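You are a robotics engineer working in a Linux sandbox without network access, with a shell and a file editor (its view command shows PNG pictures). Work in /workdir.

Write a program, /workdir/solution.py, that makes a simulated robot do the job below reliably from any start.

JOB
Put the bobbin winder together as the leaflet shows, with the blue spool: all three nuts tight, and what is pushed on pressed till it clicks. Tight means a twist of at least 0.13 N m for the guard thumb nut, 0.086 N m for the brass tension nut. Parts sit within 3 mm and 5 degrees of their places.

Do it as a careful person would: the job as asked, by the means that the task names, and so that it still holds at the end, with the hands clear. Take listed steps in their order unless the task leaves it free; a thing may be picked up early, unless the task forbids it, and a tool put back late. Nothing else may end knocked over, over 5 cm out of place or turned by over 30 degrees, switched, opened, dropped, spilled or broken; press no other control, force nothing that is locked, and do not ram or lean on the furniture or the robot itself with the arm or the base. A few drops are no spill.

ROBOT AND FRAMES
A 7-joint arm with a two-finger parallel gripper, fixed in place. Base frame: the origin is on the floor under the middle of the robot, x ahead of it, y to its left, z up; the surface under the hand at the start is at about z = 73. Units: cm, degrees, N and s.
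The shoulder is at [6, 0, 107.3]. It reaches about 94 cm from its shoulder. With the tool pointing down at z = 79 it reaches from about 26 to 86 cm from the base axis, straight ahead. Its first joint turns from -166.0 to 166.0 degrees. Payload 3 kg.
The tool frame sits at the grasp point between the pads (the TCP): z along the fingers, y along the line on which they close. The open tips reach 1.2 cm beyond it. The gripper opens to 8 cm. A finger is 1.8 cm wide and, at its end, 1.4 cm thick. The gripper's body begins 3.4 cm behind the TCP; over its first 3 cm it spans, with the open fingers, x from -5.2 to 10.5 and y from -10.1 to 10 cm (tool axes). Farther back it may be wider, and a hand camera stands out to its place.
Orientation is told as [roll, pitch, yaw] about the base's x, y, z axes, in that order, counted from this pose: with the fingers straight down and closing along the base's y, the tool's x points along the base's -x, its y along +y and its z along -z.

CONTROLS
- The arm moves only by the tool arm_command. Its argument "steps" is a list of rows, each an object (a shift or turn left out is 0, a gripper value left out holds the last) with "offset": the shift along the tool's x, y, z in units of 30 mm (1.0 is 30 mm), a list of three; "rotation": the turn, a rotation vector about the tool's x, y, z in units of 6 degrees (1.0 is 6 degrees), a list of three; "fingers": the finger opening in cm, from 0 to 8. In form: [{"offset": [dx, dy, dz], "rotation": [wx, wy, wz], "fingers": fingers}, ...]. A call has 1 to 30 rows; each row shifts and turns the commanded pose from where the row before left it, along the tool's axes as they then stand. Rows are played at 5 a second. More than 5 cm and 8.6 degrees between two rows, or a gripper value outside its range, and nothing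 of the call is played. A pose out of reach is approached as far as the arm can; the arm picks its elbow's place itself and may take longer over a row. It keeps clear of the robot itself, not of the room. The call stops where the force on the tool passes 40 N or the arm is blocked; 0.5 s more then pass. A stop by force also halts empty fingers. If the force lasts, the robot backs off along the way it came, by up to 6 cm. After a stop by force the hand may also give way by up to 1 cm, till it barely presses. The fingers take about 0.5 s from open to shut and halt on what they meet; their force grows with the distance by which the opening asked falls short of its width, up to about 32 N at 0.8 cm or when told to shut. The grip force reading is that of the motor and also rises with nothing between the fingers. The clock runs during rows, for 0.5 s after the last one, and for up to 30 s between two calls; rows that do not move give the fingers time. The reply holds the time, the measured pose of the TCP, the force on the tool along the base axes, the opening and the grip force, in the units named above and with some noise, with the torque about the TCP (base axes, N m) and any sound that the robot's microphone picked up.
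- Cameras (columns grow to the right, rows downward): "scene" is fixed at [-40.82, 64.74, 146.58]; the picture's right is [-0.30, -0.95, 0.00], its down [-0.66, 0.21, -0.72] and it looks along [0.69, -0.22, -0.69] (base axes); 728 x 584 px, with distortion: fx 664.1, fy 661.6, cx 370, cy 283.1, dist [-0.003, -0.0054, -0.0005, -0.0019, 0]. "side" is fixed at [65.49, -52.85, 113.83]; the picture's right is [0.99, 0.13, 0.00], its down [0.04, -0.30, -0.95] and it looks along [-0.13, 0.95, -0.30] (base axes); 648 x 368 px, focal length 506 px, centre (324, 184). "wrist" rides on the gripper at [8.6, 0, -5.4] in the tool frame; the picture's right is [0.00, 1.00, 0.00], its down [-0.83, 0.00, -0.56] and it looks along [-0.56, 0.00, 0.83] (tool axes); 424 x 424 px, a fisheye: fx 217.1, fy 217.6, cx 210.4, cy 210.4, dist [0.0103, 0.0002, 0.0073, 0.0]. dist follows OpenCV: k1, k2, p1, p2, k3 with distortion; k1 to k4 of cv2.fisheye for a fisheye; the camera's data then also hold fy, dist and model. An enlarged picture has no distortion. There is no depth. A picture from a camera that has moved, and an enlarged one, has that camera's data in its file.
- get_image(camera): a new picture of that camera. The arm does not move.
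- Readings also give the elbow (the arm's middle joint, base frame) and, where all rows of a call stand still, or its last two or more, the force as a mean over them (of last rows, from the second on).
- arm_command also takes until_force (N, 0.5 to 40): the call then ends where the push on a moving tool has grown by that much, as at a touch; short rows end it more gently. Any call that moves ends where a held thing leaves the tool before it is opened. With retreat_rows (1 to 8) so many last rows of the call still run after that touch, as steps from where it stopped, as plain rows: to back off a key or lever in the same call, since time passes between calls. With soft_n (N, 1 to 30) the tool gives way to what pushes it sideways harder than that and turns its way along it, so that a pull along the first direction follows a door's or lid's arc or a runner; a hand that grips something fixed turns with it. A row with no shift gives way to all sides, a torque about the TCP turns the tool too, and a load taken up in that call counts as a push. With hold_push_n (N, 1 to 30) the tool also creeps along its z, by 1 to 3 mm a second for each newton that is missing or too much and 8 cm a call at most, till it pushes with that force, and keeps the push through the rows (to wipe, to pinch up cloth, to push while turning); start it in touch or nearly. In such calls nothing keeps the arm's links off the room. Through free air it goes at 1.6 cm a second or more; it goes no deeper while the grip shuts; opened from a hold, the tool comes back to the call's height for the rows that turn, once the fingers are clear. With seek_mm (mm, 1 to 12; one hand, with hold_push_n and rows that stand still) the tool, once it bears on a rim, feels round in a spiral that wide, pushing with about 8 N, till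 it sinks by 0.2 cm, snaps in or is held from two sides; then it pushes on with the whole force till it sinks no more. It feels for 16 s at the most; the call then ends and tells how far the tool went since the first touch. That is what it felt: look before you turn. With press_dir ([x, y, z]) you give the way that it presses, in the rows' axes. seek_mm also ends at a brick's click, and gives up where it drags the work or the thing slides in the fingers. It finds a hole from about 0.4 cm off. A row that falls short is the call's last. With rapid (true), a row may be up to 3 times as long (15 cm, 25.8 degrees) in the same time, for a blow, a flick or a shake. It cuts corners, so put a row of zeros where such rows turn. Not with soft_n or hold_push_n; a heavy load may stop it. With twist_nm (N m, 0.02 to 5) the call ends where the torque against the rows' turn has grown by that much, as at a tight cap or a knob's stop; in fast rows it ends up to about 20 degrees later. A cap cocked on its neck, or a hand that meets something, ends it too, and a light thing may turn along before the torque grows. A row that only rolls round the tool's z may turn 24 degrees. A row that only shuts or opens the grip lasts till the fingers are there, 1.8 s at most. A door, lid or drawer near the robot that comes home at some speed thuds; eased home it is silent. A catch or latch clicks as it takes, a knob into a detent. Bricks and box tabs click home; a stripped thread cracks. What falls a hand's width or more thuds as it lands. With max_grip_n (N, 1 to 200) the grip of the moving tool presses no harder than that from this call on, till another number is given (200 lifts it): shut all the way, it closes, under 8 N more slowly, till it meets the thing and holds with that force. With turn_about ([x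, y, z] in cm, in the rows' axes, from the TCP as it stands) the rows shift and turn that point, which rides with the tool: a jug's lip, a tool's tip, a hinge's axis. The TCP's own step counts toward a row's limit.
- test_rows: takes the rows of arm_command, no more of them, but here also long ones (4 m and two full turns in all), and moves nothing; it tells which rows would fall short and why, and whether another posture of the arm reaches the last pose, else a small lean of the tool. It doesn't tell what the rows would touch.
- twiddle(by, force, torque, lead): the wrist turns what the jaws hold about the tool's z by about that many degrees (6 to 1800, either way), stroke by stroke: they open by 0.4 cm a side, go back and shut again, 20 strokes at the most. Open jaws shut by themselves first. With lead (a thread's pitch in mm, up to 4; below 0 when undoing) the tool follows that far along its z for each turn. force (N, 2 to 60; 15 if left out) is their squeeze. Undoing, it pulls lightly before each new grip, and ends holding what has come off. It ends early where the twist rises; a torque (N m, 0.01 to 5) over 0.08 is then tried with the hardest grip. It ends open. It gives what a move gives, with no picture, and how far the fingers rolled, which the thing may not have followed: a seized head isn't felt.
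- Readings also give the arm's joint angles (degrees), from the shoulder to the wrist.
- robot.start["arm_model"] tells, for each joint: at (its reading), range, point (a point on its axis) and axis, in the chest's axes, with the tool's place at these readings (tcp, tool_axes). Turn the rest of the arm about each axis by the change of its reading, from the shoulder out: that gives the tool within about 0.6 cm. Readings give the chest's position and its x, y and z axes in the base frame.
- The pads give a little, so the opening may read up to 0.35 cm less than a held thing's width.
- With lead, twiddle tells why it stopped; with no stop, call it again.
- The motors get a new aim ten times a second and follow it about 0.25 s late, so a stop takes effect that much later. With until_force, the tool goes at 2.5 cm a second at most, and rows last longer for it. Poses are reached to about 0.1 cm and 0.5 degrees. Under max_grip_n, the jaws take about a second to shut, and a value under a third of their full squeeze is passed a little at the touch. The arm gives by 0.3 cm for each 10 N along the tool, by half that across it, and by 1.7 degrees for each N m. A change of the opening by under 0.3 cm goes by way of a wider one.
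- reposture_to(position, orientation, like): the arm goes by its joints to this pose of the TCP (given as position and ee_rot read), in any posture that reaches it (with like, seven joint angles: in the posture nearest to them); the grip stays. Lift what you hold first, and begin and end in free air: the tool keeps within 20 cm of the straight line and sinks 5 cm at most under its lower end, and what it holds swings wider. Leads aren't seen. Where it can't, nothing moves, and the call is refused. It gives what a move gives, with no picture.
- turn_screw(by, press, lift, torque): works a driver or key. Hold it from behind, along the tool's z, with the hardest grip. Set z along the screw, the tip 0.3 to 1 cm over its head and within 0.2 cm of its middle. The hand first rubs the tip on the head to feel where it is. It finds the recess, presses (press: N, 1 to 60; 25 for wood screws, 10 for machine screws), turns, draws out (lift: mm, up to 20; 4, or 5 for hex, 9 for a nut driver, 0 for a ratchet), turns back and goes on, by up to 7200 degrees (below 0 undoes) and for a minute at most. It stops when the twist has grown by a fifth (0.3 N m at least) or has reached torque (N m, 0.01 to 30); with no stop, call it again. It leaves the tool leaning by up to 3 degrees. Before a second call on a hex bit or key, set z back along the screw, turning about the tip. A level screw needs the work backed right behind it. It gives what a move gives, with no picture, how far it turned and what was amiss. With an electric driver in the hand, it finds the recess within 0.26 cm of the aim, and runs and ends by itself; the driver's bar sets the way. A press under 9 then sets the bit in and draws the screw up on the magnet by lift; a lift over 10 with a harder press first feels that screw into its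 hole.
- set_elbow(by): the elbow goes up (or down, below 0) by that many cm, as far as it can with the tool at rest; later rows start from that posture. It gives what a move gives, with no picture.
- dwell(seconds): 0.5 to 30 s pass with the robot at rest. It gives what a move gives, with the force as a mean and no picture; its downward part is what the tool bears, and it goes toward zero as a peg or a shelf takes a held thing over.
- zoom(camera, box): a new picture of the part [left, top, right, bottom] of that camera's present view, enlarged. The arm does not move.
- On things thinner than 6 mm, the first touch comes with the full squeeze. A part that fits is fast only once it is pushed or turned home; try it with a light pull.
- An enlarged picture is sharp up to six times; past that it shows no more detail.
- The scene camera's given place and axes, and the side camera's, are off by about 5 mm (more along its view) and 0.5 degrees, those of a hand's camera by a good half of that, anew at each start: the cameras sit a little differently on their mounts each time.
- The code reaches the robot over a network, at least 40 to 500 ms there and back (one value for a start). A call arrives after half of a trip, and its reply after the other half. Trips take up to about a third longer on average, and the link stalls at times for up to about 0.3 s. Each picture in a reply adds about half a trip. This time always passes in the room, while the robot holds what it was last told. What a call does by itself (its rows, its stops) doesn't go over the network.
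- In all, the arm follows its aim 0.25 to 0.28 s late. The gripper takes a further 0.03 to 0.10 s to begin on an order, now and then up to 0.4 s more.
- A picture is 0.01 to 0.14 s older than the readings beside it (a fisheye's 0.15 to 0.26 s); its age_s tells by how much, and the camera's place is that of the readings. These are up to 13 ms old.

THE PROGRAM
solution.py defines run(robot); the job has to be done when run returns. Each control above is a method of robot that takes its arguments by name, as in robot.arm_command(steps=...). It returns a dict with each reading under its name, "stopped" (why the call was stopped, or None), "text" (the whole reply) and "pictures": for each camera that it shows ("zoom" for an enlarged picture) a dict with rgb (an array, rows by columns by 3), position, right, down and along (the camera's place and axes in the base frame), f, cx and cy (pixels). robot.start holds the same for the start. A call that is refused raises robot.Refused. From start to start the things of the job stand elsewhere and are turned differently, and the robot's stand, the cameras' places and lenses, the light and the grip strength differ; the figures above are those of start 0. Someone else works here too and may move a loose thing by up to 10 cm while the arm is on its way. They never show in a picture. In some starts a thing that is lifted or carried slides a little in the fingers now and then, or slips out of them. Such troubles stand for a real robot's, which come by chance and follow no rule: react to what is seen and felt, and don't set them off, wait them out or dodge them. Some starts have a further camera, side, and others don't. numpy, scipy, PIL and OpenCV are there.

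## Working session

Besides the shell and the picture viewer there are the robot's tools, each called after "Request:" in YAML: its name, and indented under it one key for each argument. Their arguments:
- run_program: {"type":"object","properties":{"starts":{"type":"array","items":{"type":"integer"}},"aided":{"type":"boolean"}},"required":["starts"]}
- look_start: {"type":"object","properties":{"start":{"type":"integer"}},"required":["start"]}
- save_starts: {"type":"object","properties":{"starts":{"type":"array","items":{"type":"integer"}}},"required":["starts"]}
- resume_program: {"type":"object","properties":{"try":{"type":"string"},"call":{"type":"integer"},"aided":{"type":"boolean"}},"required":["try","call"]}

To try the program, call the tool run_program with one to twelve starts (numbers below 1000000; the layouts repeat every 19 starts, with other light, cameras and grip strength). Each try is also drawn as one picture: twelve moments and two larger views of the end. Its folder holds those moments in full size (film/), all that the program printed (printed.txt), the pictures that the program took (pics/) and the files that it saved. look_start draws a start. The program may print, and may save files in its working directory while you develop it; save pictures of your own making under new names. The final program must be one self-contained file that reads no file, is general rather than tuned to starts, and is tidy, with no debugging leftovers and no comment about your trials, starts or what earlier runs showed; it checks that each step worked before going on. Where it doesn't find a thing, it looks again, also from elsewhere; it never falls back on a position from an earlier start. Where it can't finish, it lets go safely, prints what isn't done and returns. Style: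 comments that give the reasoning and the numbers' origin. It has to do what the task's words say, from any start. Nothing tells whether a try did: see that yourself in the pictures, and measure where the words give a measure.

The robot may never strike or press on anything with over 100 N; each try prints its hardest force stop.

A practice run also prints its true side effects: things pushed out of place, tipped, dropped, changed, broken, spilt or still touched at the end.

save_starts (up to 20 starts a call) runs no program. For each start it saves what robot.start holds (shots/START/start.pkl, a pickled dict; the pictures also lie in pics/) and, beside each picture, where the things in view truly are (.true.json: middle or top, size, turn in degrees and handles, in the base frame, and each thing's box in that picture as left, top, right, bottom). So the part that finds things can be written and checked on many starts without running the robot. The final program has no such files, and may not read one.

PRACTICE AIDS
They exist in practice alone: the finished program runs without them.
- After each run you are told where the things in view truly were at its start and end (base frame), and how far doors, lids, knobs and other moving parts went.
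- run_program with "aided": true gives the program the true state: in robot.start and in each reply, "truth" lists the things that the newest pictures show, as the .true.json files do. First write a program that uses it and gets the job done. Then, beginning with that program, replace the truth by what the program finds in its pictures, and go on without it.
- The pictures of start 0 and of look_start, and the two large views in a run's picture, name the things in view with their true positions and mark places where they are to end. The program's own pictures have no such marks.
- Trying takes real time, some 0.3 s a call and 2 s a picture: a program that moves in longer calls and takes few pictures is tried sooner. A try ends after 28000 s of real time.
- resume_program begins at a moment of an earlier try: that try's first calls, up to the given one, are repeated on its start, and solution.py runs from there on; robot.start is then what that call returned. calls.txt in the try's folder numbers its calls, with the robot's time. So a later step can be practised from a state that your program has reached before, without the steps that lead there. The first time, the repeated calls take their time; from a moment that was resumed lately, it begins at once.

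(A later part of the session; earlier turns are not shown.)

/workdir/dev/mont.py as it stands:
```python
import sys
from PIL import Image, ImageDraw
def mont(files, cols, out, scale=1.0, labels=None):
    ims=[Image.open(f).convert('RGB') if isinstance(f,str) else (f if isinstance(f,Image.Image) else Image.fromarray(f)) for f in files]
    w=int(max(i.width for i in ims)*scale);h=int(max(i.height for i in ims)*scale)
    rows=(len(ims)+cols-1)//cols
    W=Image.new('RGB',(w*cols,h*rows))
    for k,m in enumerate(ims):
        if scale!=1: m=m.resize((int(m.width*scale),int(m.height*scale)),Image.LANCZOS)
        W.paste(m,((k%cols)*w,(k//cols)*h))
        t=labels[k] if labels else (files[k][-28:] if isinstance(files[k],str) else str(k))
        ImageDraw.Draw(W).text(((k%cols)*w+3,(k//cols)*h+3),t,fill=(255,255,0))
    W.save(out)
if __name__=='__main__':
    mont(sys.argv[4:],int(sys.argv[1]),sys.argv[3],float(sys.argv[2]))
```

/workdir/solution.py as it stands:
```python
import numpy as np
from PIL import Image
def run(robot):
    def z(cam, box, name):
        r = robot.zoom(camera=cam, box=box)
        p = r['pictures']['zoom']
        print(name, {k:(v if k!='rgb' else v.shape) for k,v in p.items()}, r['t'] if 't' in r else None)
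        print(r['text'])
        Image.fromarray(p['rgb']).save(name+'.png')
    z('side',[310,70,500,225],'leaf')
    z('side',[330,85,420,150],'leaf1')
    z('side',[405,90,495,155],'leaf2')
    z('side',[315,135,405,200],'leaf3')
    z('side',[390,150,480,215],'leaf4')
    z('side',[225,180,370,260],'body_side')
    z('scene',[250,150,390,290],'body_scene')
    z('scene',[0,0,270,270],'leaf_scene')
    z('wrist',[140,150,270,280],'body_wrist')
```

View /tmp/a.png

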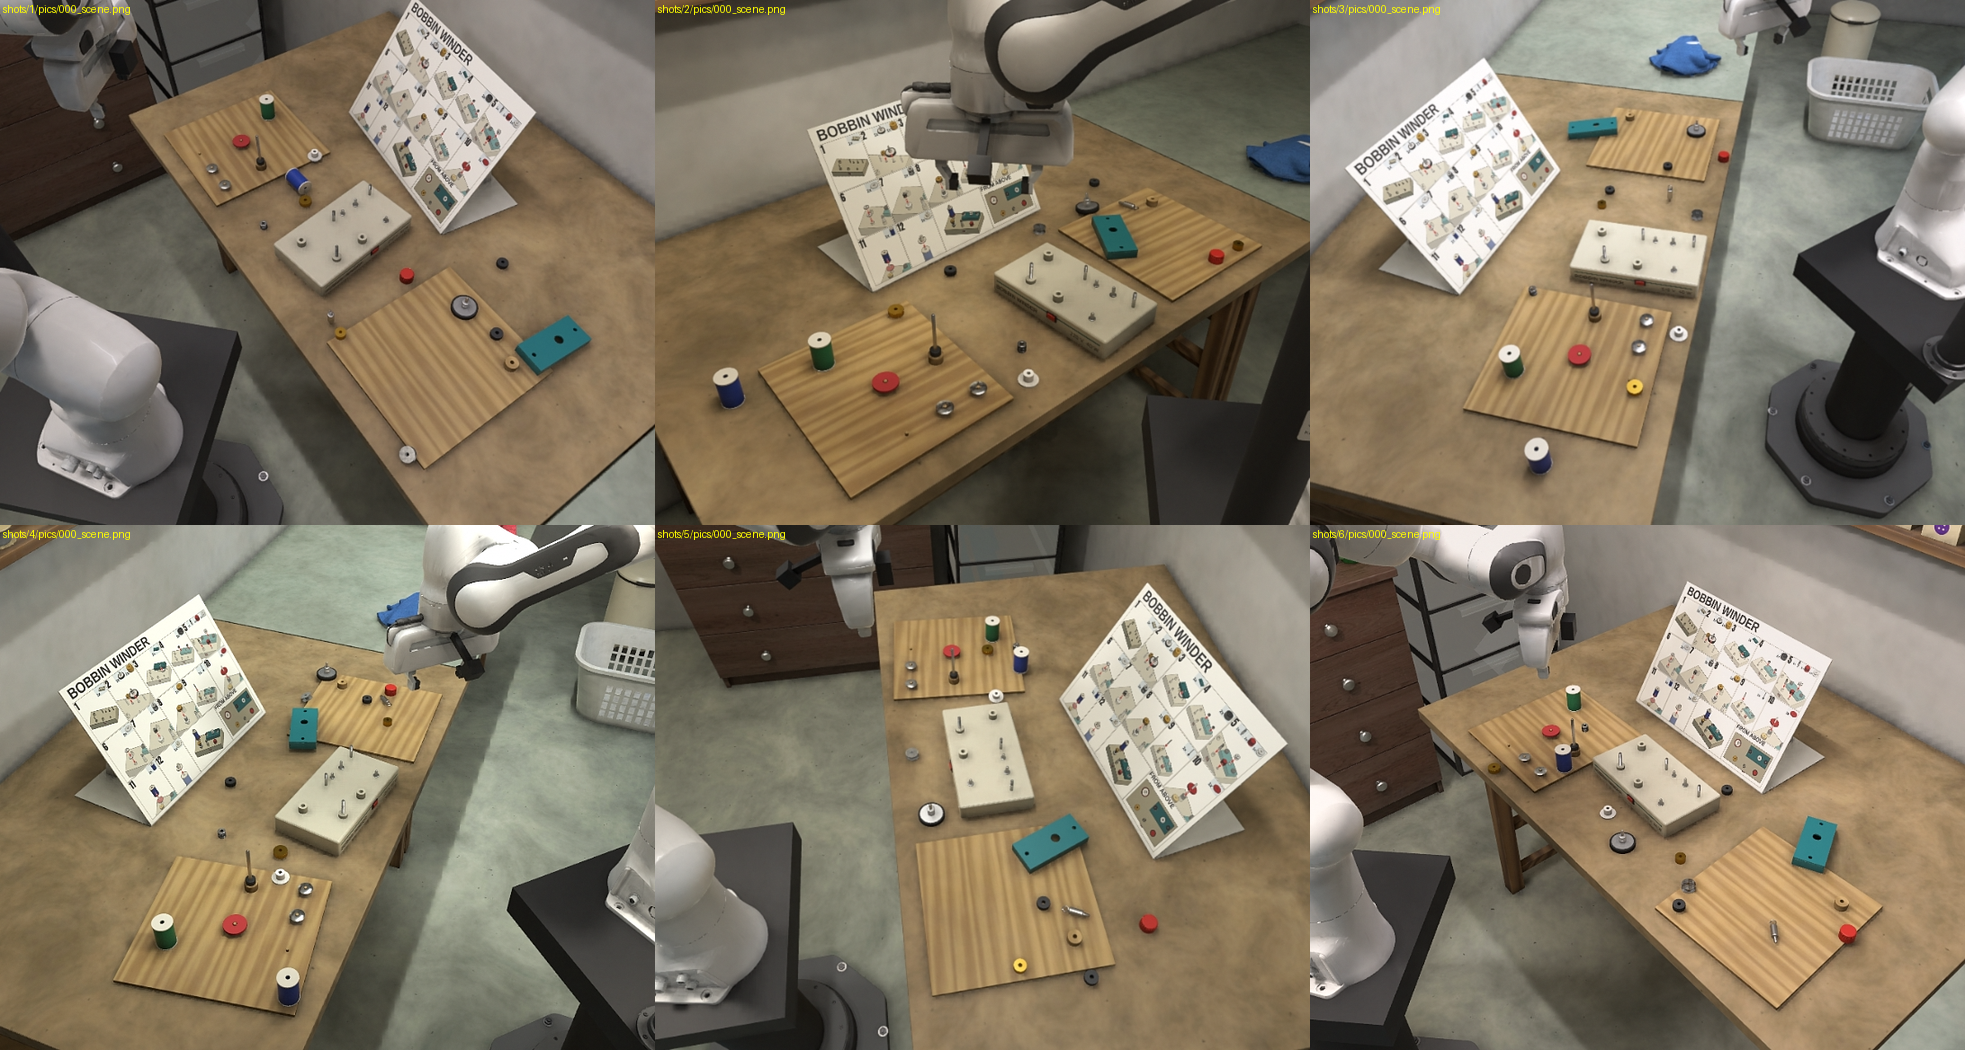

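View /tmp/b.png

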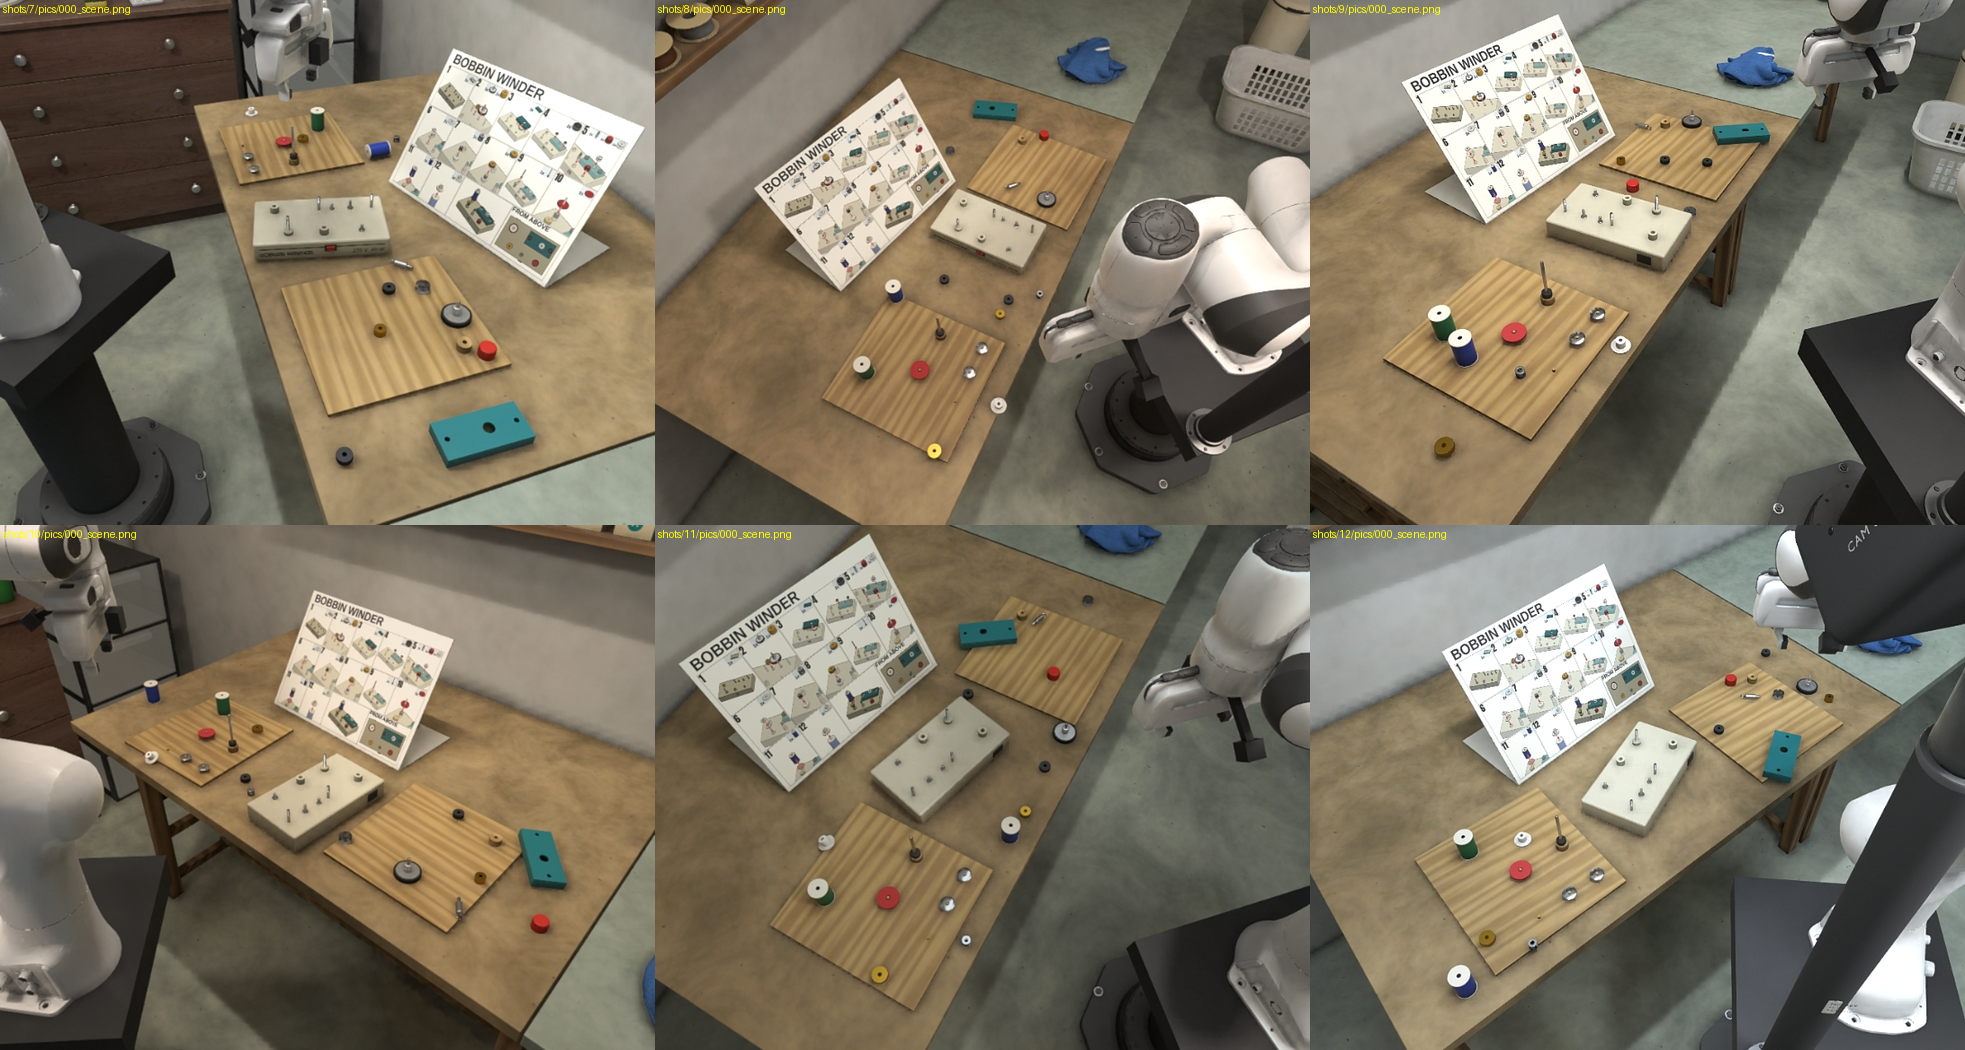

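View /tmp/c.png

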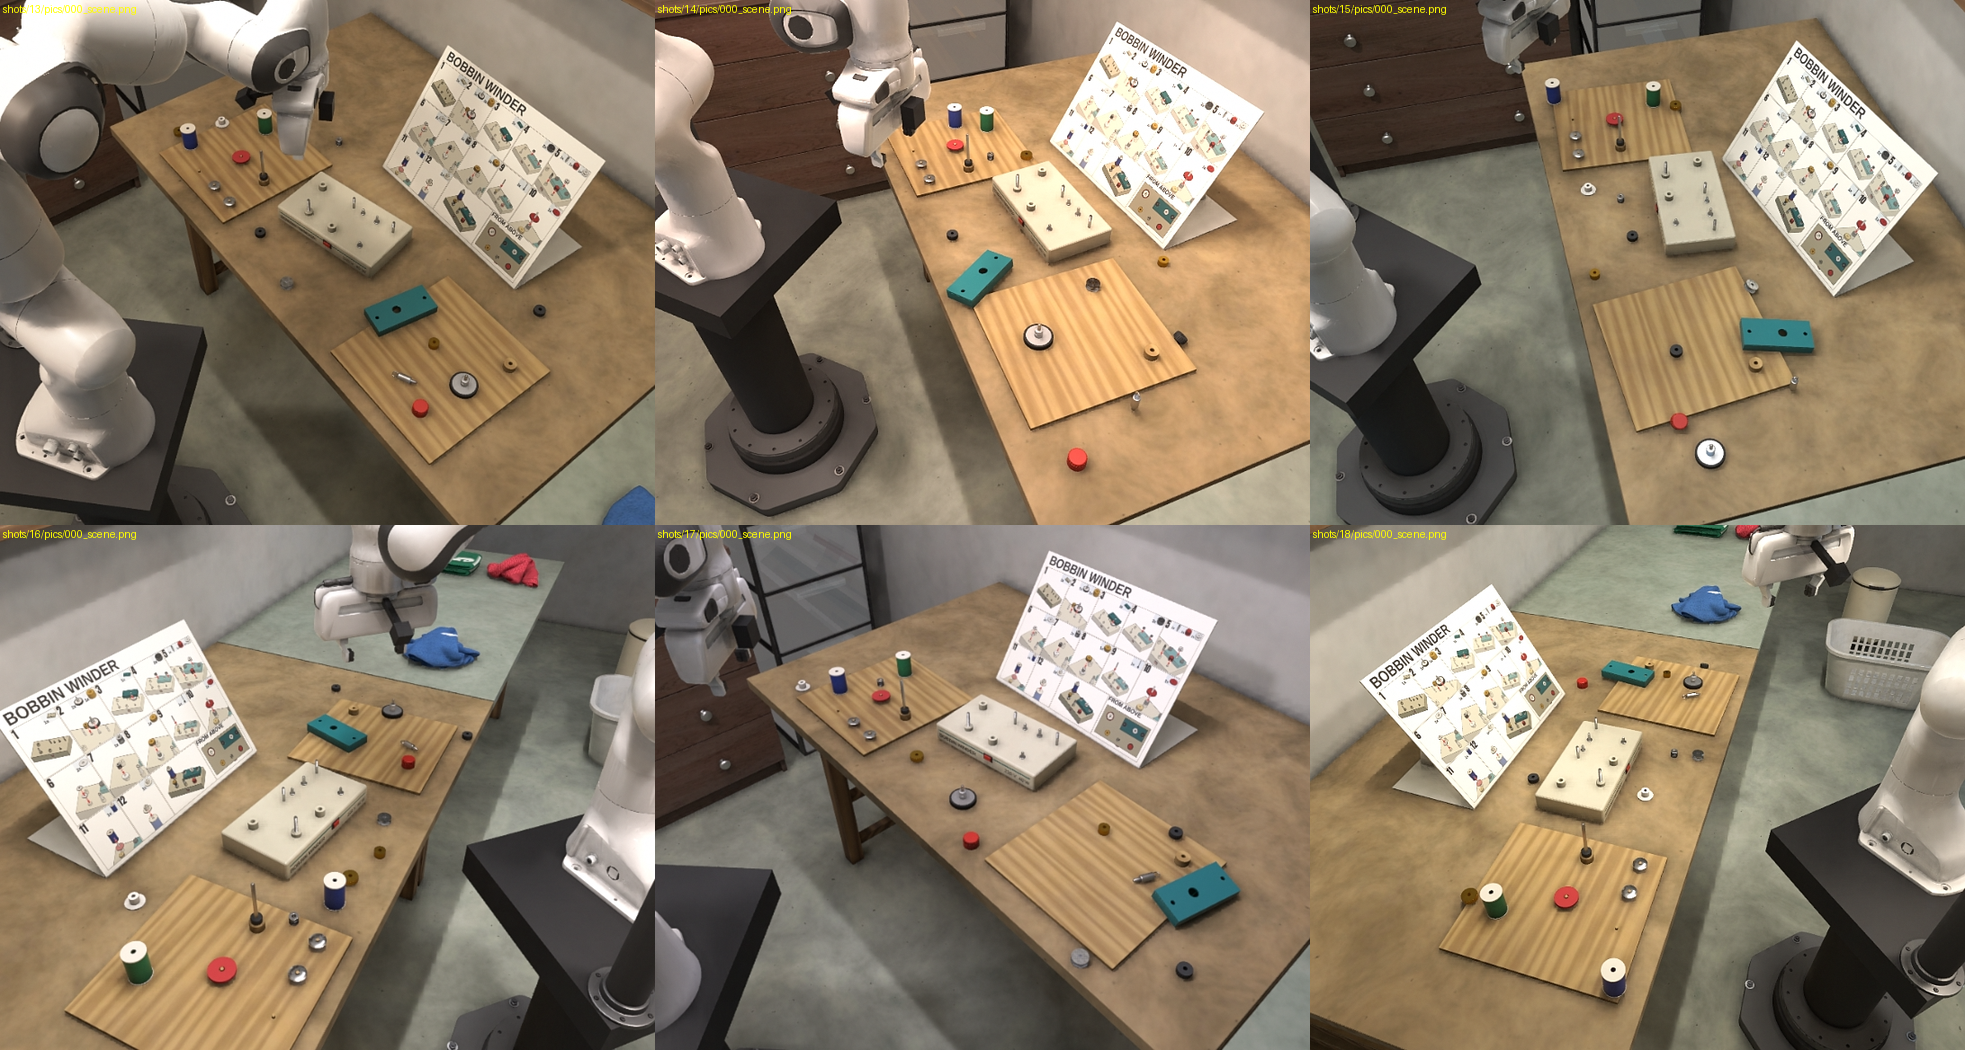

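```bash
cd /workdir; cat > dev/base0.py <<'E'
import numpy as np, time, pickle, os
from scipy.spatial.transform import Rotation as Rot
from PIL import Image
R0=np.diag([-1.,1,-1])
def pose(r):
    return np.array(r['position'],float), Rot.from_euler('xyz',r['ee_rot'],degrees=True).as_matrix()@R0
def down(yaw): return Rot.from_euler('z',yaw,degrees=True).as_matrix()@R0
def rows_to(p,R,p1,R1,step=4.5,turn=8.0,fingers=None):
    w=Rot.from_matrix(R.T@R1).as_rotvec(degrees=True)
    n=max(1,int(np.ceil(max(np.linalg.norm(p1-p)/step,np.linalg.norm(w)/turn))))
    rows=[];Rc=R
    for i in range(n):
        row={'offset':(Rc.T@(p1-p)/n/3).tolist(),'rotation':(w/n/6).tolist()}
        if fingers is not None: row['fingers']=fingers
        rows.append(row);Rc=Rc@Rot.from_rotvec(w/n,degrees=True).as_matrix()
    return rows
E
cat dev/base0.py > solution.py; cat >> solution.py <<'E'
def run(robot):
    print(os.getcwd(), os.path.exists('/workdir/dev/base0.py'), os.cpu_count(), [a for a in dir(robot) if a[0]!='_'])
    st={'r':robot.start}
    def go(p1,R1,**k):
        p,R=pose(st['r']);t=time.time()
        rows=rows_to(p,R,np.array(p1,float),R1,**k)
        r=robot.arm_command(steps=rows);st['r']=r
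        print('go',p1,len(rows),'->',r['position'],r['ee_rot'],r['t'],list(r['pictures']),'real %.1f'%(time.time()-t))
        return r
    r=go([40,40,100],down(0))
    print(r['text']);print(list(r))
    r=go([40,40,100],down(0))
    r=go([40,40,100],down(0))
    r=robot.arm_command(steps=[{'offset':[0,0,0]}]);print(r['text'])
    r=robot.arm_command(steps=[{'offset':[0.01,0,0]}]);print(r['position'])
    r=robot.arm_command(steps=[{'offset':[0.01,0,0]}]);print(r['position'])
    r=robot.arm_command(steps=[{'offset':[0.01,0,0]}]);print(r['position'])
    t=time.time();r=robot.dwell(seconds=1);print(r['text'],time.time()-t);st['r']=r
    t=time.time();r=robot.get_image(camera='wrist');print(r['text'],list(r),time.time()-t)
    t=time.time();r=robot.zoom(camera='wrist',box=[100,100,320,320]);print(r['text'],list(r),time.time()-t)
    t=time.time();r=robot.zoom(camera='wrist',box=[180,290,240,350]);print(r['text'],{k:v for k,v in r['pictures']['zoom'].items() if k!='rgb'},time.time()-t)
    t=time.time();r=robot.zoom(camera='wrist',box=[20,20,404,404]);print(r['text'],{k:v for k,v in r['pictures']['zoom'].items() if k!='rgb'},time.time()-t)
    p,R=pose(st['r'])
    t=time.time();r=robot.test_rows(steps=rows_to(p,R,np.array([95,20,76.]),down(0),step=100));print(r,time.time()-t)
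    t=time.time();r=robot.test_rows(steps=rows_to(p,R,np.array([60,20,76.]),down(0),step=100));print(r,time.time()-t)
    t=time.time();r=robot.reposture_to(position=[50,20,100],orientation=[0,0,90]);print(r['text'],time.time()-t)
    r=robot.dwell(seconds=1);print(r['position'],r['ee_rot']);st['r']=r
    r=go([50,20,100],down(90))
    r=go([50,20,100],down(90),fingers=0);print(r['text'])
    r=robot.zoom(camera='wrist',box=[140,230,280,370])
    print(robot.start.get('truth')[:2])
E
```

```text
(no output)
```

Request:
run_program:
  starts: [0]
  aided: true

```text
start 0: the program ran to its end; ended at 23 s after 19 calls; force stops 0; side effects: none; picture: runs/003_start0/film.png
truly, at the start (base frame, cm): bobbin winder body middle [46.3, 46.0, 77.1], turned -31.0 degrees; drive wheel middle [83.7, 14.5, 74.9], turned -79.0 degrees; wheel guard middle [76.4, 40.1, 74.7], turned -144.0 degrees; tension disc middle [24.0, 56.0, 74.8], turned -49.0 degrees; tension disc middle [20.1, 60.5, 74.8], turned -49.0 degrees; tension spring middle [3.2, 78.7, 73.7], turned -179.0 degrees; felt pad middle [24.6, 69.8, 74.8], turned -49.0 degrees; tall blue spool middle [32.1, 54.5, 74.7], turned -138.0 degrees; motor pulley middle [50.7, 21.1, 73.6], turned 162.0 degrees; guard thumb nut middle [62.2, 37.4, 74.4], turned -87.0 degrees; guard thumb nut middle [62.8, 18.8, 74.4], turned -62.0 degrees; empty bobbin middle [76.0, 20.4, 74.3], turned 70.0 degrees; speed knob middle [48.4, 25.3, 73.9], turned -116.0 degrees; thread guide post middle [58.0, 13.6, 75.4], turned 7.0 degrees; brass tension nut middle [11.3, 63.1, 74.0], turned -176.0 degrees; spool pin middle [30.5, 63.0, 78.6], turned -49.0 degrees
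truly, at the end (base frame, cm): bobbin winder body middle [46.3, 46.0, 77.1], turned -31.0 degrees; drive wheel middle [83.7, 14.5, 74.9], turned -79.0 degrees; wheel guard middle [76.4, 40.1, 74.7], turned -144.0 degrees; tension disc middle [24.0, 56.0, 74.8], turned -49.0 degrees; tension disc middle [20.1, 60.5, 74.8], turned -49.0 degrees; tension spring middle [3.2, 78.7, 73.7], turned -179.0 degrees; felt pad middle [24.6, 69.8, 74.8], turned -49.0 degrees; tall blue spool middle [32.1, 54.5, 74.7], turned -138.0 degrees; motor pulley middle [50.7, 21.1, 73.6], turned 162.0 degrees; guard thumb nut middle [62.2, 37.4, 74.4], turned -87.0 degrees; guard thumb nut middle [62.8, 18.8, 74.4], turned -62.0 degrees; empty bobbin middle [76.0, 20.4, 74.3], turned 70.0 degrees; speed knob middle [48.4, 25.3, 73.9], turned -116.0 degrees; thread guide post middle [58.0, 13.6, 75.4], turned 7.0 degrees; brass tension nut middle [11.3, 63.1, 74.0], turned -176.0 degrees; spool pin middle [30.5, 63.0, 78.6], turned -49.0 degrees
ue spool', 'centre': [32.1, 54.5, 74.7], 'size': [3.4, 3.4, 5.2], 'yaw': -138.0, 'tilt': 90, 'foot_top_z': [72.4, 77.0]}, {'name': 'motor pulley', 'centre': [50.7, 21.1, 73.6], 'size': [2.0, 2.0, 1.2], 'yaw': 162.0, 'tilt': 0, 'foot_top_z': [73.0, 74.2]}, {'name': 'guard thumb nut', 'centre': [62.2, 37.4, 74.4], 'size': [2.2, 2.2, 1.3], 'yaw': -87.0, 'tilt': 0, 'foot_top_z': [73.8, 75.1]}, {'name': 'guard thumb nut', 'centre': [62.8, 18.8, 74.4], 'size': [2.2, 2.2, 1.3], 'yaw': -62.0, 'tilt': 0, 'foot_top_z': [73.8, 75.1]}, {'name': 'empty bobbin', 'centre': [76.0, 20.4, 74.3], 'size': [2.5, 2.5, 1.1], 'yaw': 70.0, 'tilt': 0, 'foot_top_z': [73.8, 74.9]}, {'name': 'speed knob', 'centre': [48.4, 25.3, 73.9], 'size': [2.8, 2.8, 1.8], 'yaw': -116.0, 'tilt':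 0, 'foot_top_z': [73.0, 74.8]}, {'name': 'thread guide post', 'centre': [58.0, 13.6, 75.4], 'size': [1.2, 1.2, 4.7], 'yaw': 7.0, 'tilt': 0, 'foot_top_z': [73.0, 77.7]}, {'name': 'brass tension nut', 'centre': [11.3, 63.1, 74.0], 'size': [2.6, 2.6, 1.3], 'yaw': -176.0, 'tilt': 33, 'foot_top_z': [72.5, 75.5]}, {'name': 'spool pin', 'centre': [30.5, 63.0, 78.6], 'size': [1.8, 1.8, 9.2], 'yaw': -49.0, 'tilt': 0, 'foot_top_z': [74.0, 83.2]}], 'pictures': {}} 0.2642500400543213
t: 17.7
position: [50.01, 19.99, 99.96]
ee_rot: [-0.1, -0.2, 89.8]
ft_force: [-0.1, -0.4, -0.4]
wrist_torque: [0.03, -0.03, 0.01]
finger_gap: 8.0
grip_force: 0.2
joint angles: [35.4, -5.8, -10.9, 136.6, -1.3, 48.9, -64.5]
elbow: [11.01, 1.65, 139.53]
chest position: [0.01, -0.01, 107.3]
chest axes: [[1.0, 0.0, 0.0], [0.0, 1.0, 0.0], [0.0, 0.0, 1.0]] 1.9013864994049072
[50.0, 20.01, 99.95] [-0.1, -0.1, 89.8]
go [50, 20, 100] 1 -> [49.98, 20.01, 100.04] [0.1, 0.4, 90.3] 20.8 [] real 0.5
go [50, 20, 100] 1 -> [49.99, 20.03, 100.06] [-0.1, -0.4, 89.8] 21.9 [] real 0.5
t: 21.9
position: [49.99, 20.03, 100.06]
ee_rot: [-0.1, -0.4, 89.8]
ft_force: [0.0, 0.3, 1.2]
wrist_torque: [-0.02, -0.01, 0.02]
finger_gap: 0.01
grip_force: 25.2
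joint angles: [35.4, -6.0, -10.9, 136.7, -1.1, 48.9, -64.6]
elbow: [10.87, 1.33, 139.52]
joints allow a turn about the tool's z of: [180.0, -140.0]
chest position: [0.01, -0.01, 107.3]
chest axes: [[1.0, 0.0, 0.0], [0.0, 1.0, 0.0], [0.0, 0.0, 1.0]]
[{'name': 'bobbin winder body', 'centre': [46.3, 46.0, 77.1], 'size': [25.0, 14.0, 8.2], 'yaw': -31.0, 'tilt': 0, 'foot_top_z': [73.0, 81.2]}, {'name': 'drive wheel', 'centre': [83.7, 14.5, 74.9], 'size': [5.0, 5.0, 3.9], 'yaw': -79.0, 'tilt': 0, 'foot_top_z': [73.0, 76.9]}]
```

```bash
cd /workdir; d=$(ls -d runs/* | tail -1); cat $d/printed.txt | cut -c1-700; ls $d/pics | tr '\n' ' '; cat $d/calls.txt
```

```text
/workdir/runs/003_start0 True 2 ['Refused', 'start']
go [40, 40, 100] 5 -> [40.02, 40.0, 99.93] [0.0, 0.0, 0.0] 2.0 [] real 0.9
t: 2.0
position: [40.02, 40.0, 99.93]
ee_rot: [0.0, 0.0, 0.0]
ft_force: [0.0, 0.3, 0.5]
wrist_torque: [0.0, -0.08, -0.03]
finger_gap: 8.0
grip_force: 0.1
joint angles: [57.1, 1.1, -7.5, 128.5, 0.3, 50.4, 49.4]
elbow: [11.84, 7.04, 138.48]
joints allow a turn about the tool's z of: [60.0, -250.0]
chest position: [0.01, -0.01, 107.3]
chest axes: [[1.0, -0.0001, 0.0001], [0.0001, 1.0, 0.0], [-0.0001, 0.0, 1.0]]
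['stopped', 'text', 't', 'position', 'ee_rot', 'ft_force', 'wrist_torque', 'finger_gap', 'grip_force', 'joint angles', 'elbow', "joints allow a turn about the tool's z of", 'chest position', 'chest axes', 'truth', 'pictures']
go [40, 40, 100] 1 -> [40.05, 39.99, 100.01] [0.0, 0.0, 0.0] 3.2 [] real 0.5
go [40, 40, 100] 1 -> [39.94, 40.01, 100.0] [0.0, 0.0, 0.0] 4.3 [] real 0.6
t: 5.4
position: [39.95, 40.01, 100.0]
ee_rot: [0.0, 0.0, 0.0]
ft_force: [0.5, -0.2, 0.0]
mean force: [-0.19, -0.06, -0.22]
wrist_torque: [-0.02, -0.02, -0.02]
finger_gap: 8.0
grip_force: 0.0
joint angles: [57.1, 1.0, -7.5, 128.5, 0.2, 50.5, 49.6]
elbow: [11.54, 6.76, 138.67]
joints allow a turn about the tool's z of: [60.0, -250.0]
chest position: [0.01, -0.01, 107.3]
chest axes: [[1.0, 0.0, 0.0], [0.0, 1.0, 0.0], [0.0, 0.0, 1.0]]
[39.95, 40.01, 100.0]
[39.95, 40.01, 100.0]
[39.81, 39.94, 100.0]
t: 10.7
position: [39.82, 39.95, 100.0]
ee_rot: [0.0, 0.0, 0.0]
ft_force: [0.4, 0.1, 0.3]
mean force: [-0.11, 0.05, -0.09]
wrist_torque: [-0.02, 0.0, 0.0]
finger_gap: 8.0
grip_force: 0.0
joint angles: [57.2, 0.8, -7.4, 128.8, 0.1, 50.5, 49.7]
elbow: [11.42, 6.85, 138.89]
chest position: [0.01, -0.01, 107.3]
chest axes: [[1.0, 0.0, 0.0], [0.0, 1.0, 0.0], [0.0, 0.0, 1.0]] 0.7910218238830566
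taken ['stopped', 'text', 'taken', 'truth', 'pictures'] 1.5105664730072021
1.60 times; it has an f, cx and cy of its own ['stopped', 'text', '1.60 times; it has an f, cx and cy of its own', 'truth', 'pictures'] 1.0735394954681396
5.35 times; it has an f, cx and cy of its own {'position': array([ 31.21,  39.97, 105.46]), 'right': array([ 2.3e-03,  1.0e+00, -9.0e-04]), 'down': array([ 0.8272, -0.0014,  0.5619]), 'along': array([ 0.5619, -0.0021, -0.8272]), 'f': 1160.8, 'cx': 214.2, 'cy': -444.1, 'age_s': 0.231} 1.0414490699768066
0.46 times; it has an f, cx and cy of its own {'position': array([ 31.21,  39.97, 105.46]), 'right': array([ 2.3e-03,  1.0e+00, -9.0e-04]), 'down': array([ 0.8272, -0.0014,  0.5619]), 'along': array([ 0.5619, -0.0021, -0.8272]), 'f': 98.8, 'cx': 211.8, 'cy': 211.8, 'age_s': 0.252} 1.0235719680786133
{'stopped': None, 'text': 'would fall short: row 1 (row 1: the arm is stretched; short by 14.2 cm and 0.0 degrees; no clear posture reaches the last pose from here)', 'would fall short': 'row 1 (row 1: the arm is stretched; short by 14.2 cm and 0.0 degrees; no clear posture reaches the last pose from here)', 'truth': [{'name': 'bobbin winder body', 'centre': [46.3, 46.0, 77.1], 'size': [25.0, 14.0, 8.2], 'yaw': -31.0, 'tilt': 0, 'foot_top_z': [73.0, 81.2]}, {'name': 'drive wheel', 'centre': [83.7, 14.5, 74.9], 'size': [5.0, 5.0, 3.9], 'yaw': -79.0, 'tilt': 0, 'foot_top_z': [73.0, 76.9]}, {'name': 'wheel guard', 'centre': [76.4, 40.1, 74.7], 'size': [12.6, 5.8, 1.9], 'yaw': -144.0, 'tilt': 0,
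{'stopped': None, 'text': 'every row is in reach', 'every row is in reach': '', 'truth': [{'name': 'bobbin winder body', 'centre': [46.3, 46.0, 77.1], 'size': [25.0, 14.0, 8.2], 'yaw': -31.0, 'tilt': 0, 'foot_top_z': [73.0, 81.2]}, {'name': 'drive wheel', 'centre': [83.7, 14.5, 74.9], 'size': [5.0, 5.0, 3.9], 'yaw': -79.0, 'tilt': 0, 'foot_top_z': [73.0, 76.9]}, {'name': 'wheel guard', 'centre': [76.4, 40.1, 74.7], 'size': [12.6, 5.8, 1.9], 'yaw': -144.0, 'tilt': 0, 'foot_top_z': [73.8, 75.7]}, {'name': 'tension disc', 'centre': [24.0, 56.0, 74.8], 'size': [2.6, 2.6, 0.4], 'yaw': -49.0, 'tilt': 0, 'foot_top_z': [74.6, 75.0]}, {'name': 'tension disc', 'centre': [20.1, 60.5, 74.8], 'size': [2.
t: 17.7
position: [50.01, 19.99, 99.96]
ee_rot: [-0.1, -0.2, 89.8]
ft_force: [-0.1, -0.4, -0.4]
wrist_torque: [0.03, -0.03, 0.01]
finger_gap: 8.0
grip_force: 0.2
joint angles: [35.4, -5.8, -10.9, 136.6, -1.3, 48.9, -64.5]
elbow: [11.01, 1.65, 139.53]
chest position: [0.01, -0.01, 107.3]
chest axes: [[1.0, 0.0, 0.0], [0.0, 1.0, 0.0], [0.0, 0.0, 1.0]] 1.9013864994049072
[50.0, 20.01, 99.95] [-0.1, -0.1, 89.8]
go [50, 20, 100] 1 -> [49.98, 20.01, 100.04] [0.1, 0.4, 90.3] 20.8 [] real 0.5
go [50, 20, 100] 1 -> [49.99, 20.03, 100.06] [-0.1, -0.4, 89.8] 21.9 [] real 0.5
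t: 21.9
position: [49.99, 20.03, 100.06]
ee_rot: [-0.1, -0.4, 89.8]
ft_force: [0.0, 0.3, 1.2]
wrist_torque: [-0.02, -0.01, 0.02]
finger_gap: 0.01
grip_force: 25.2
joint angles: [35.4, -6.0, -10.9, 136.7, -1.1, 48.9, -64.6]
elbow: [10.87, 1.33, 139.52]
joints allow a turn about the tool's z of: [180.0, -140.0]
chest position: [0.01, -0.01, 107.3]
chest axes: [[1.0, 0.0, 0.0], [0.0, 1.0, 0.0], [0.0, 0.0, 1.0]]
[{'name': 'bobbin winder body', 'centre': [46.3, 46.0, 77.1], 'size': [25.0, 14.0, 8.2], 'yaw': -31.0, 'tilt': 0, 'foot_top_z': [73.0, 81.2]}, {'name': 'drive wheel', 'centre': [83.7, 14.5, 74.9], 'size': [5.0, 5.0, 3.9], 'yaw': -79.0, 'tilt': 0, 'foot_top_z': [73.0, 76.9]}]
000_scene.json 000_scene.png 000_side.json 000_side.png 000_wrist.json 000_wrist.png 011_wrist.json 011_wrist.png 012_zoom.json 012_zoom.png 013_zoom.json 013_zoom.png 014_zoom.json 014_zoom.png 022_zoom.json 022_zoom.png 1 2.0 s arm_command
2 3.2 s arm_command
3 4.3 s arm_command
4 5.4 s arm_command
5 6.5 s arm_command
6 7.7 s arm_command
7 8.8 s arm_command
8 10.7 s dwell
9 11.1 s get_image
10 11.7 s zoom
11 12.3 s zoom
12 12.9 s zoom
13 13.5 s test_rows
14 13.9 s test_rows
15 17.7 s reposture_to
16 19.7 s dwell
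17 20.8 s arm_command
18 21.9 s arm_command
19 22.3 s zoom
```

```bash
cd /workdir; cat >> dev/base0.py <<'E'
def fish(cam,P):
    d=np.asarray(P,float)-cam['position']
    x,y,z=d@cam['right'],d@cam['down'],d@cam['along']
    r=np.hypot(x,y);th=np.arctan2(r,z);k=cam['dist']
    t=th*(1+k[0]*th**2+k[1]*th**4+k[2]*th**6+k[3]*th**8)/np.maximum(r,1e-9)
    return np.stack([cam['cx']+cam['f']*x*t,cam['cy']+cam['fy']*y*t],-1)
class Dev:
    def __init__(s,robot):
        s.robot=robot;s.r=robot.start;s.pc,s.Rc=pose(s.r)
        w=s.w=robot.start['pictures']['wrist']
        s.cp=s.Rc.T@(w['position']-s.pc);s.cR=s.Rc.T@np.stack([w['right'],w['down'],w['along']],1)
        s.shots=[]
    def go(s,p1,R1,**k):
        p1=np.array(p1,float)
        rows=rows_to(s.pc,s.Rc,p1,R1,**k)
        for i in range(0,len(rows),30): s.r=s.robot.arm_command(steps=rows[i:i+30])
        s.pc,s.Rc=p1,R1
        if s.r['stopped']: print('STOP',s.r['stopped'])
        return s.r
    def cam(s):
        p,R=pose(s.r);A=R@s.cR
        return dict(s.w,position=p+R@s.cp,right=A[:,0],down=A[:,1],along=A[:,2])
    def look(s,P,rad,name):
        c=s.cam();P=np.array(P,float)
        u=fish(c,P);h=c['f']*rad/np.linalg.norm(P-c['position'])
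        box=[int(round(v)) for v in (u[0]-h,u[1]-h,u[0]+h,u[1]+h)]
        p=s.robot.zoom(camera='wrist',box=box)['pictures']['zoom']
        Image.fromarray(p['rgb']).save(name+'.png')
        s.shots.append(dict(p,name=name,box=box,tcp=s.r['position'],rot=s.r['ee_rot'],gap=s.r['finger_gap']))
        return p
    def save(s): pickle.dump(s.shots,open('shots.pkl','wb'))
E
cat dev/base0.py > solution.py; cat >> solution.py <<'E'
def run(robot):
    d=Dev(robot);T=robot.start['truth']
    print(d.cp,d.cR)
    body=T[0];a=np.radians(body['yaw'])
    things=[(t['name'].replace(' ','_')+str(i),t['centre'],max(t['size'])*0.7) for i,t in enumerate(T) if i>0]
    things.sort(key=lambda t:np.arctan2(t[1][1],t[1][0]))
    for n,c,rad in things:
        c=np.array(c);az=np.degrees(np.arctan2(c[1],c[0]-6))
        for k,(back,h,tilt) in enumerate([(0,8,0),(12,9,25)]):
            R=down(az)@Rot.from_euler('y',-tilt,degrees=True).as_matrix()
            u=np.array([np.cos(np.radians(az)),np.sin(np.radians(az)),0])
            p=c-u*back;p[2]=c[2]+h+ (3 if 'pin' in n else 0)
            p[2]=max(p[2],86 if k else 84)
            if not k and np.hypot(p[0]-6,p[1])>78: p-=u*5
            r=d.go(p,R);print(n,np.round(np.array(r['position'])-p,2),r['ee_rot'])
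            d.look(c,max(rad,1.8),n+'_%d'%k)
    d.save()
E
```

```text
(no output)
```

Request:
run_program:
  starts: [12]
  aided: true

```text
start 12: the program ran to its end; ended at 75 s after 60 calls; force stops 0; side effects: none; picture: runs/004_start12/film.png
truly, at the start (base frame, cm): bobbin winder body middle [38.1, 40.2, 77.1], turned 158.0 degrees; drive wheel middle [71.0, 3.3, 74.9], turned -47.0 degrees; wheel guard middle [46.3, 11.1, 74.7], turned -14.0 degrees; tension disc middle [14.4, 46.2, 74.8], turned -45.0 degrees; tension disc middle [10.1, 50.4, 74.8], turned -45.0 degrees; tension spring middle [0.3, 54.9, 74.5], turned -50.0 degrees; felt pad middle [14.0, 60.0, 74.8], turned -45.0 degrees; tall blue spool middle [-7.3, 64.2, 75.6], turned -163.0 degrees; motor pulley middle [66.9, -1.4, 73.6], turned -14.0 degrees; guard thumb nut middle [83.0, 12.6, 73.6], turned -87.0 degrees; guard thumb nut middle [53.3, 24.5, 74.4], turned 99.0 degrees; empty bobbin middle [66.5, 10.5, 74.3], turned -99.0 degrees; speed knob middle [70.4, 21.6, 74.7], turned 18.0 degrees; thread guide post middle [65.2, 17.1, 74.4], turned -179.0 degrees; brass tension nut middle [0.6, 62.6, 74.4], turned 5.0 degrees; spool pin middle [20.4, 53.6, 78.6], turned -45.0 degrees
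truly, at the end (base frame, cm): bobbin winder body middle [38.1, 40.2, 77.1], turned 158.0 degrees; drive wheel middle [71.0, 3.3, 74.9], turned -47.0 degrees; wheel guard middle [46.3, 11.1, 74.7], turned -14.0 degrees; tension disc middle [14.4, 46.2, 74.8], turned -45.0 degrees; tension disc middle [10.1, 50.4, 74.8], turned -45.0 degrees; tension spring middle [0.3, 54.9, 74.5], turned -50.0 degrees; felt pad middle [14.0, 60.0, 74.8], turned -45.0 degrees; tall blue spool middle [-7.3, 64.2, 75.6], turned -163.0 degrees; motor pulley middle [66.9, -1.4, 73.6], turned -14.0 degrees; guard thumb nut middle [83.0, 12.6, 73.6], turned -87.0 degrees; guard thumb nut middle [53.3, 24.5, 74.4], turned 99.0 degrees; empty bobbin middle [66.5, 10.5, 74.3], turned -99.0 degrees; speed knob middle [70.4, 21.6, 74.7], turned 18.0 degrees; thread guide post middle [65.2, 17.1, 74.4], turned -179.0 degrees; brass tension nut middle [0.6, 62.6, 74.4], turned 5.0 degrees; spool pin middle [20.4, 53.6, 78.6], turned -45.0 degrees
[ 8.65  0.02 -5.51] [[ 3.000e-04 -8.274e-01 -5.615e-01]
 [ 1.000e+00  7.000e-04 -4.000e-04]
 [ 8.000e-04 -5.615e-01  8.274e-01]]
motor_pulley8 [ 0.17 -0.26 -0.12] [0.2, 0.3, -1.2]
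motor_pulley8 [-0.03  0.07 -0.13] [-0.1, -25.0, -1.2]
drive_wheel1 [0.01 0.23 0.03] [-0.1, 0.4, 2.8]
drive_wheel1 [0.18 0.19 0.13] [0.0, -25.1, 2.9]
guard_thumb_nut9 [-0.12 -0.01  0.02] [-0.1, 0.1, 9.4]
guard_thumb_nut9 [-0.13 -0.08  0.05] [-0.3, -25.2, 9.5]
empty_bobbin11 [-0.06 -0.1   0.1 ] [-0.1, -0.1, 10.0]
empty_bobbin11 [-0.22 -0.08  0.14] [-0.2, -25.0, 10.0]
wheel_guard2 [ 0.01 -0.12 -0.03] [-0.2, 0.0, 15.5]
wheel_guard2 [ 0.25 -0.13  0.01] [-0.1, -25.3, 15.6]
thread_guide_post13 [ 0.02 -0.24  0.1 ] [0.0, 0.3, 16.1]
thread_guide_post13 [-0.08 -0.28  0.17] [0.0, -25.4, 15.9]
speed_knob12 [ 0.03  0.09 -0.11] [-0.1, 0.3, 18.6]
speed_knob12 [0.06 0.04 0.1 ] [0.1, -25.4, 18.8]
guard_thumb_nut10 [-0.18 -0.07  0.21] [-0.3, 0.1, 27.5]
guard_thumb_nut10 [ 0.14 -0.15  0.1 ] [0.0, -25.2, 27.6]
spool_pin15 [0.03 0.19 0.25] [-0.3, 0.1, 74.8]
spool_pin15 [-0.12  0.08  0.16] [0.0, -25.0, 75.2]
tension_disc3 [-0.12  0.06  0.03] [-0.2, -0.1, 79.7]
tension_disc3 [-0.08  0.1   0.14] [0.2, -25.1, 79.7]
felt_pad6 [-0.02  0.14 -0.14] [0.1, 0.1, 82.5]
felt_pad6 [ 0.03 -0.11  0.36] [-0.1, -25.2, 82.4]
tension_disc4 [-0.12 -0.15  0.01] [-0.2, 0.2, 85.4]
tension_disc4 [-0.03 -0.08  0.13] [0.0, -25.1, 85.4]
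brass_tension_nut14 [ 0.18 -0.24 -0.15] [0.1, 0.4, 95.0]
brass_tension_nut14 [-0.04 -0.3   0.11] [0.0, -25.4, 94.8]
tension_spring5 [-0.02 -0.13 -0.11] [0.2, 0.3, 96.1]
tension_spring5 [0.07 0.06 0.12] [-0.1, -25.1, 95.7]
tall_blue_spool7 [-0.34  0.24  0.09] [0.0, 0.2, 101.7]
tall_blue_spool7 [-0.17  0.07  0.02] [-0.1, -25.3, 101.6]
```

```bash
cd /workdir; d=$(ls -d runs/* | tail -1); cat $d/printed.txt | cut -c1-200; python3 dev/mont.py 4 1 /tmp/a.png $(ls $d/*_[01].png | head -16);python3 dev/mont.py 4 1 /tmp/b.png $(ls $d/*_[01].png | tail -n +17)
```

```text
[ 8.65  0.02 -5.51] [[ 3.000e-04 -8.274e-01 -5.615e-01]
 [ 1.000e+00  7.000e-04 -4.000e-04]
 [ 8.000e-04 -5.615e-01  8.274e-01]]
motor_pulley8 [ 0.17 -0.26 -0.12] [0.2, 0.3, -1.2]
motor_pulley8 [-0.03  0.07 -0.13] [-0.1, -25.0, -1.2]
drive_wheel1 [0.01 0.23 0.03] [-0.1, 0.4, 2.8]
drive_wheel1 [0.18 0.19 0.13] [0.0, -25.1, 2.9]
guard_thumb_nut9 [-0.12 -0.01  0.02] [-0.1, 0.1, 9.4]
guard_thumb_nut9 [-0.13 -0.08  0.05] [-0.3, -25.2, 9.5]
empty_bobbin11 [-0.06 -0.1   0.1 ] [-0.1, -0.1, 10.0]
empty_bobbin11 [-0.22 -0.08  0.14] [-0.2, -25.0, 10.0]
wheel_guard2 [ 0.01 -0.12 -0.03] [-0.2, 0.0, 15.5]
wheel_guard2 [ 0.25 -0.13  0.01] [-0.1, -25.3, 15.6]
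thread_guide_post13 [ 0.02 -0.24  0.1 ] [0.0, 0.3, 16.1]
thread_guide_post13 [-0.08 -0.28  0.17] [0.0, -25.4, 15.9]
speed_knob12 [ 0.03  0.09 -0.11] [-0.1, 0.3, 18.6]
speed_knob12 [0.06 0.04 0.1 ] [0.1, -25.4, 18.8]
guard_thumb_nut10 [-0.18 -0.07  0.21] [-0.3, 0.1, 27.5]
guard_thumb_nut10 [ 0.14 -0.15  0.1 ] [0.0, -25.2, 27.6]
spool_pin15 [0.03 0.19 0.25] [-0.3, 0.1, 74.8]
spool_pin15 [-0.12  0.08  0.16] [0.0, -25.0, 75.2]
tension_disc3 [-0.12  0.06  0.03] [-0.2, -0.1, 79.7]
tension_disc3 [-0.08  0.1   0.14] [0.2, -25.1, 79.7]
felt_pad6 [-0.02  0.14 -0.14] [0.1, 0.1, 82.5]
felt_pad6 [ 0.03 -0.11  0.36] [-0.1, -25.2, 82.4]
tension_disc4 [-0.12 -0.15  0.01] [-0.2, 0.2, 85.4]
tension_disc4 [-0.03 -0.08  0.13] [0.0, -25.1, 85.4]
brass_tension_nut14 [ 0.18 -0.24 -0.15] [0.1, 0.4, 95.0]
brass_tension_nut14 [-0.04 -0.3   0.11] [0.0, -25.4, 94.8]
tension_spring5 [-0.02 -0.13 -0.11] [0.2, 0.3, 96.1]
tension_spring5 [0.07 0.06 0.12] [-0.1, -25.1, 95.7]
tall_blue_spool7 [-0.34  0.24  0.09] [0.0, 0.2, 101.7]
tall_blue_spool7 [-0.17  0.07  0.02] [-0.1, -25.3, 101.6]
```

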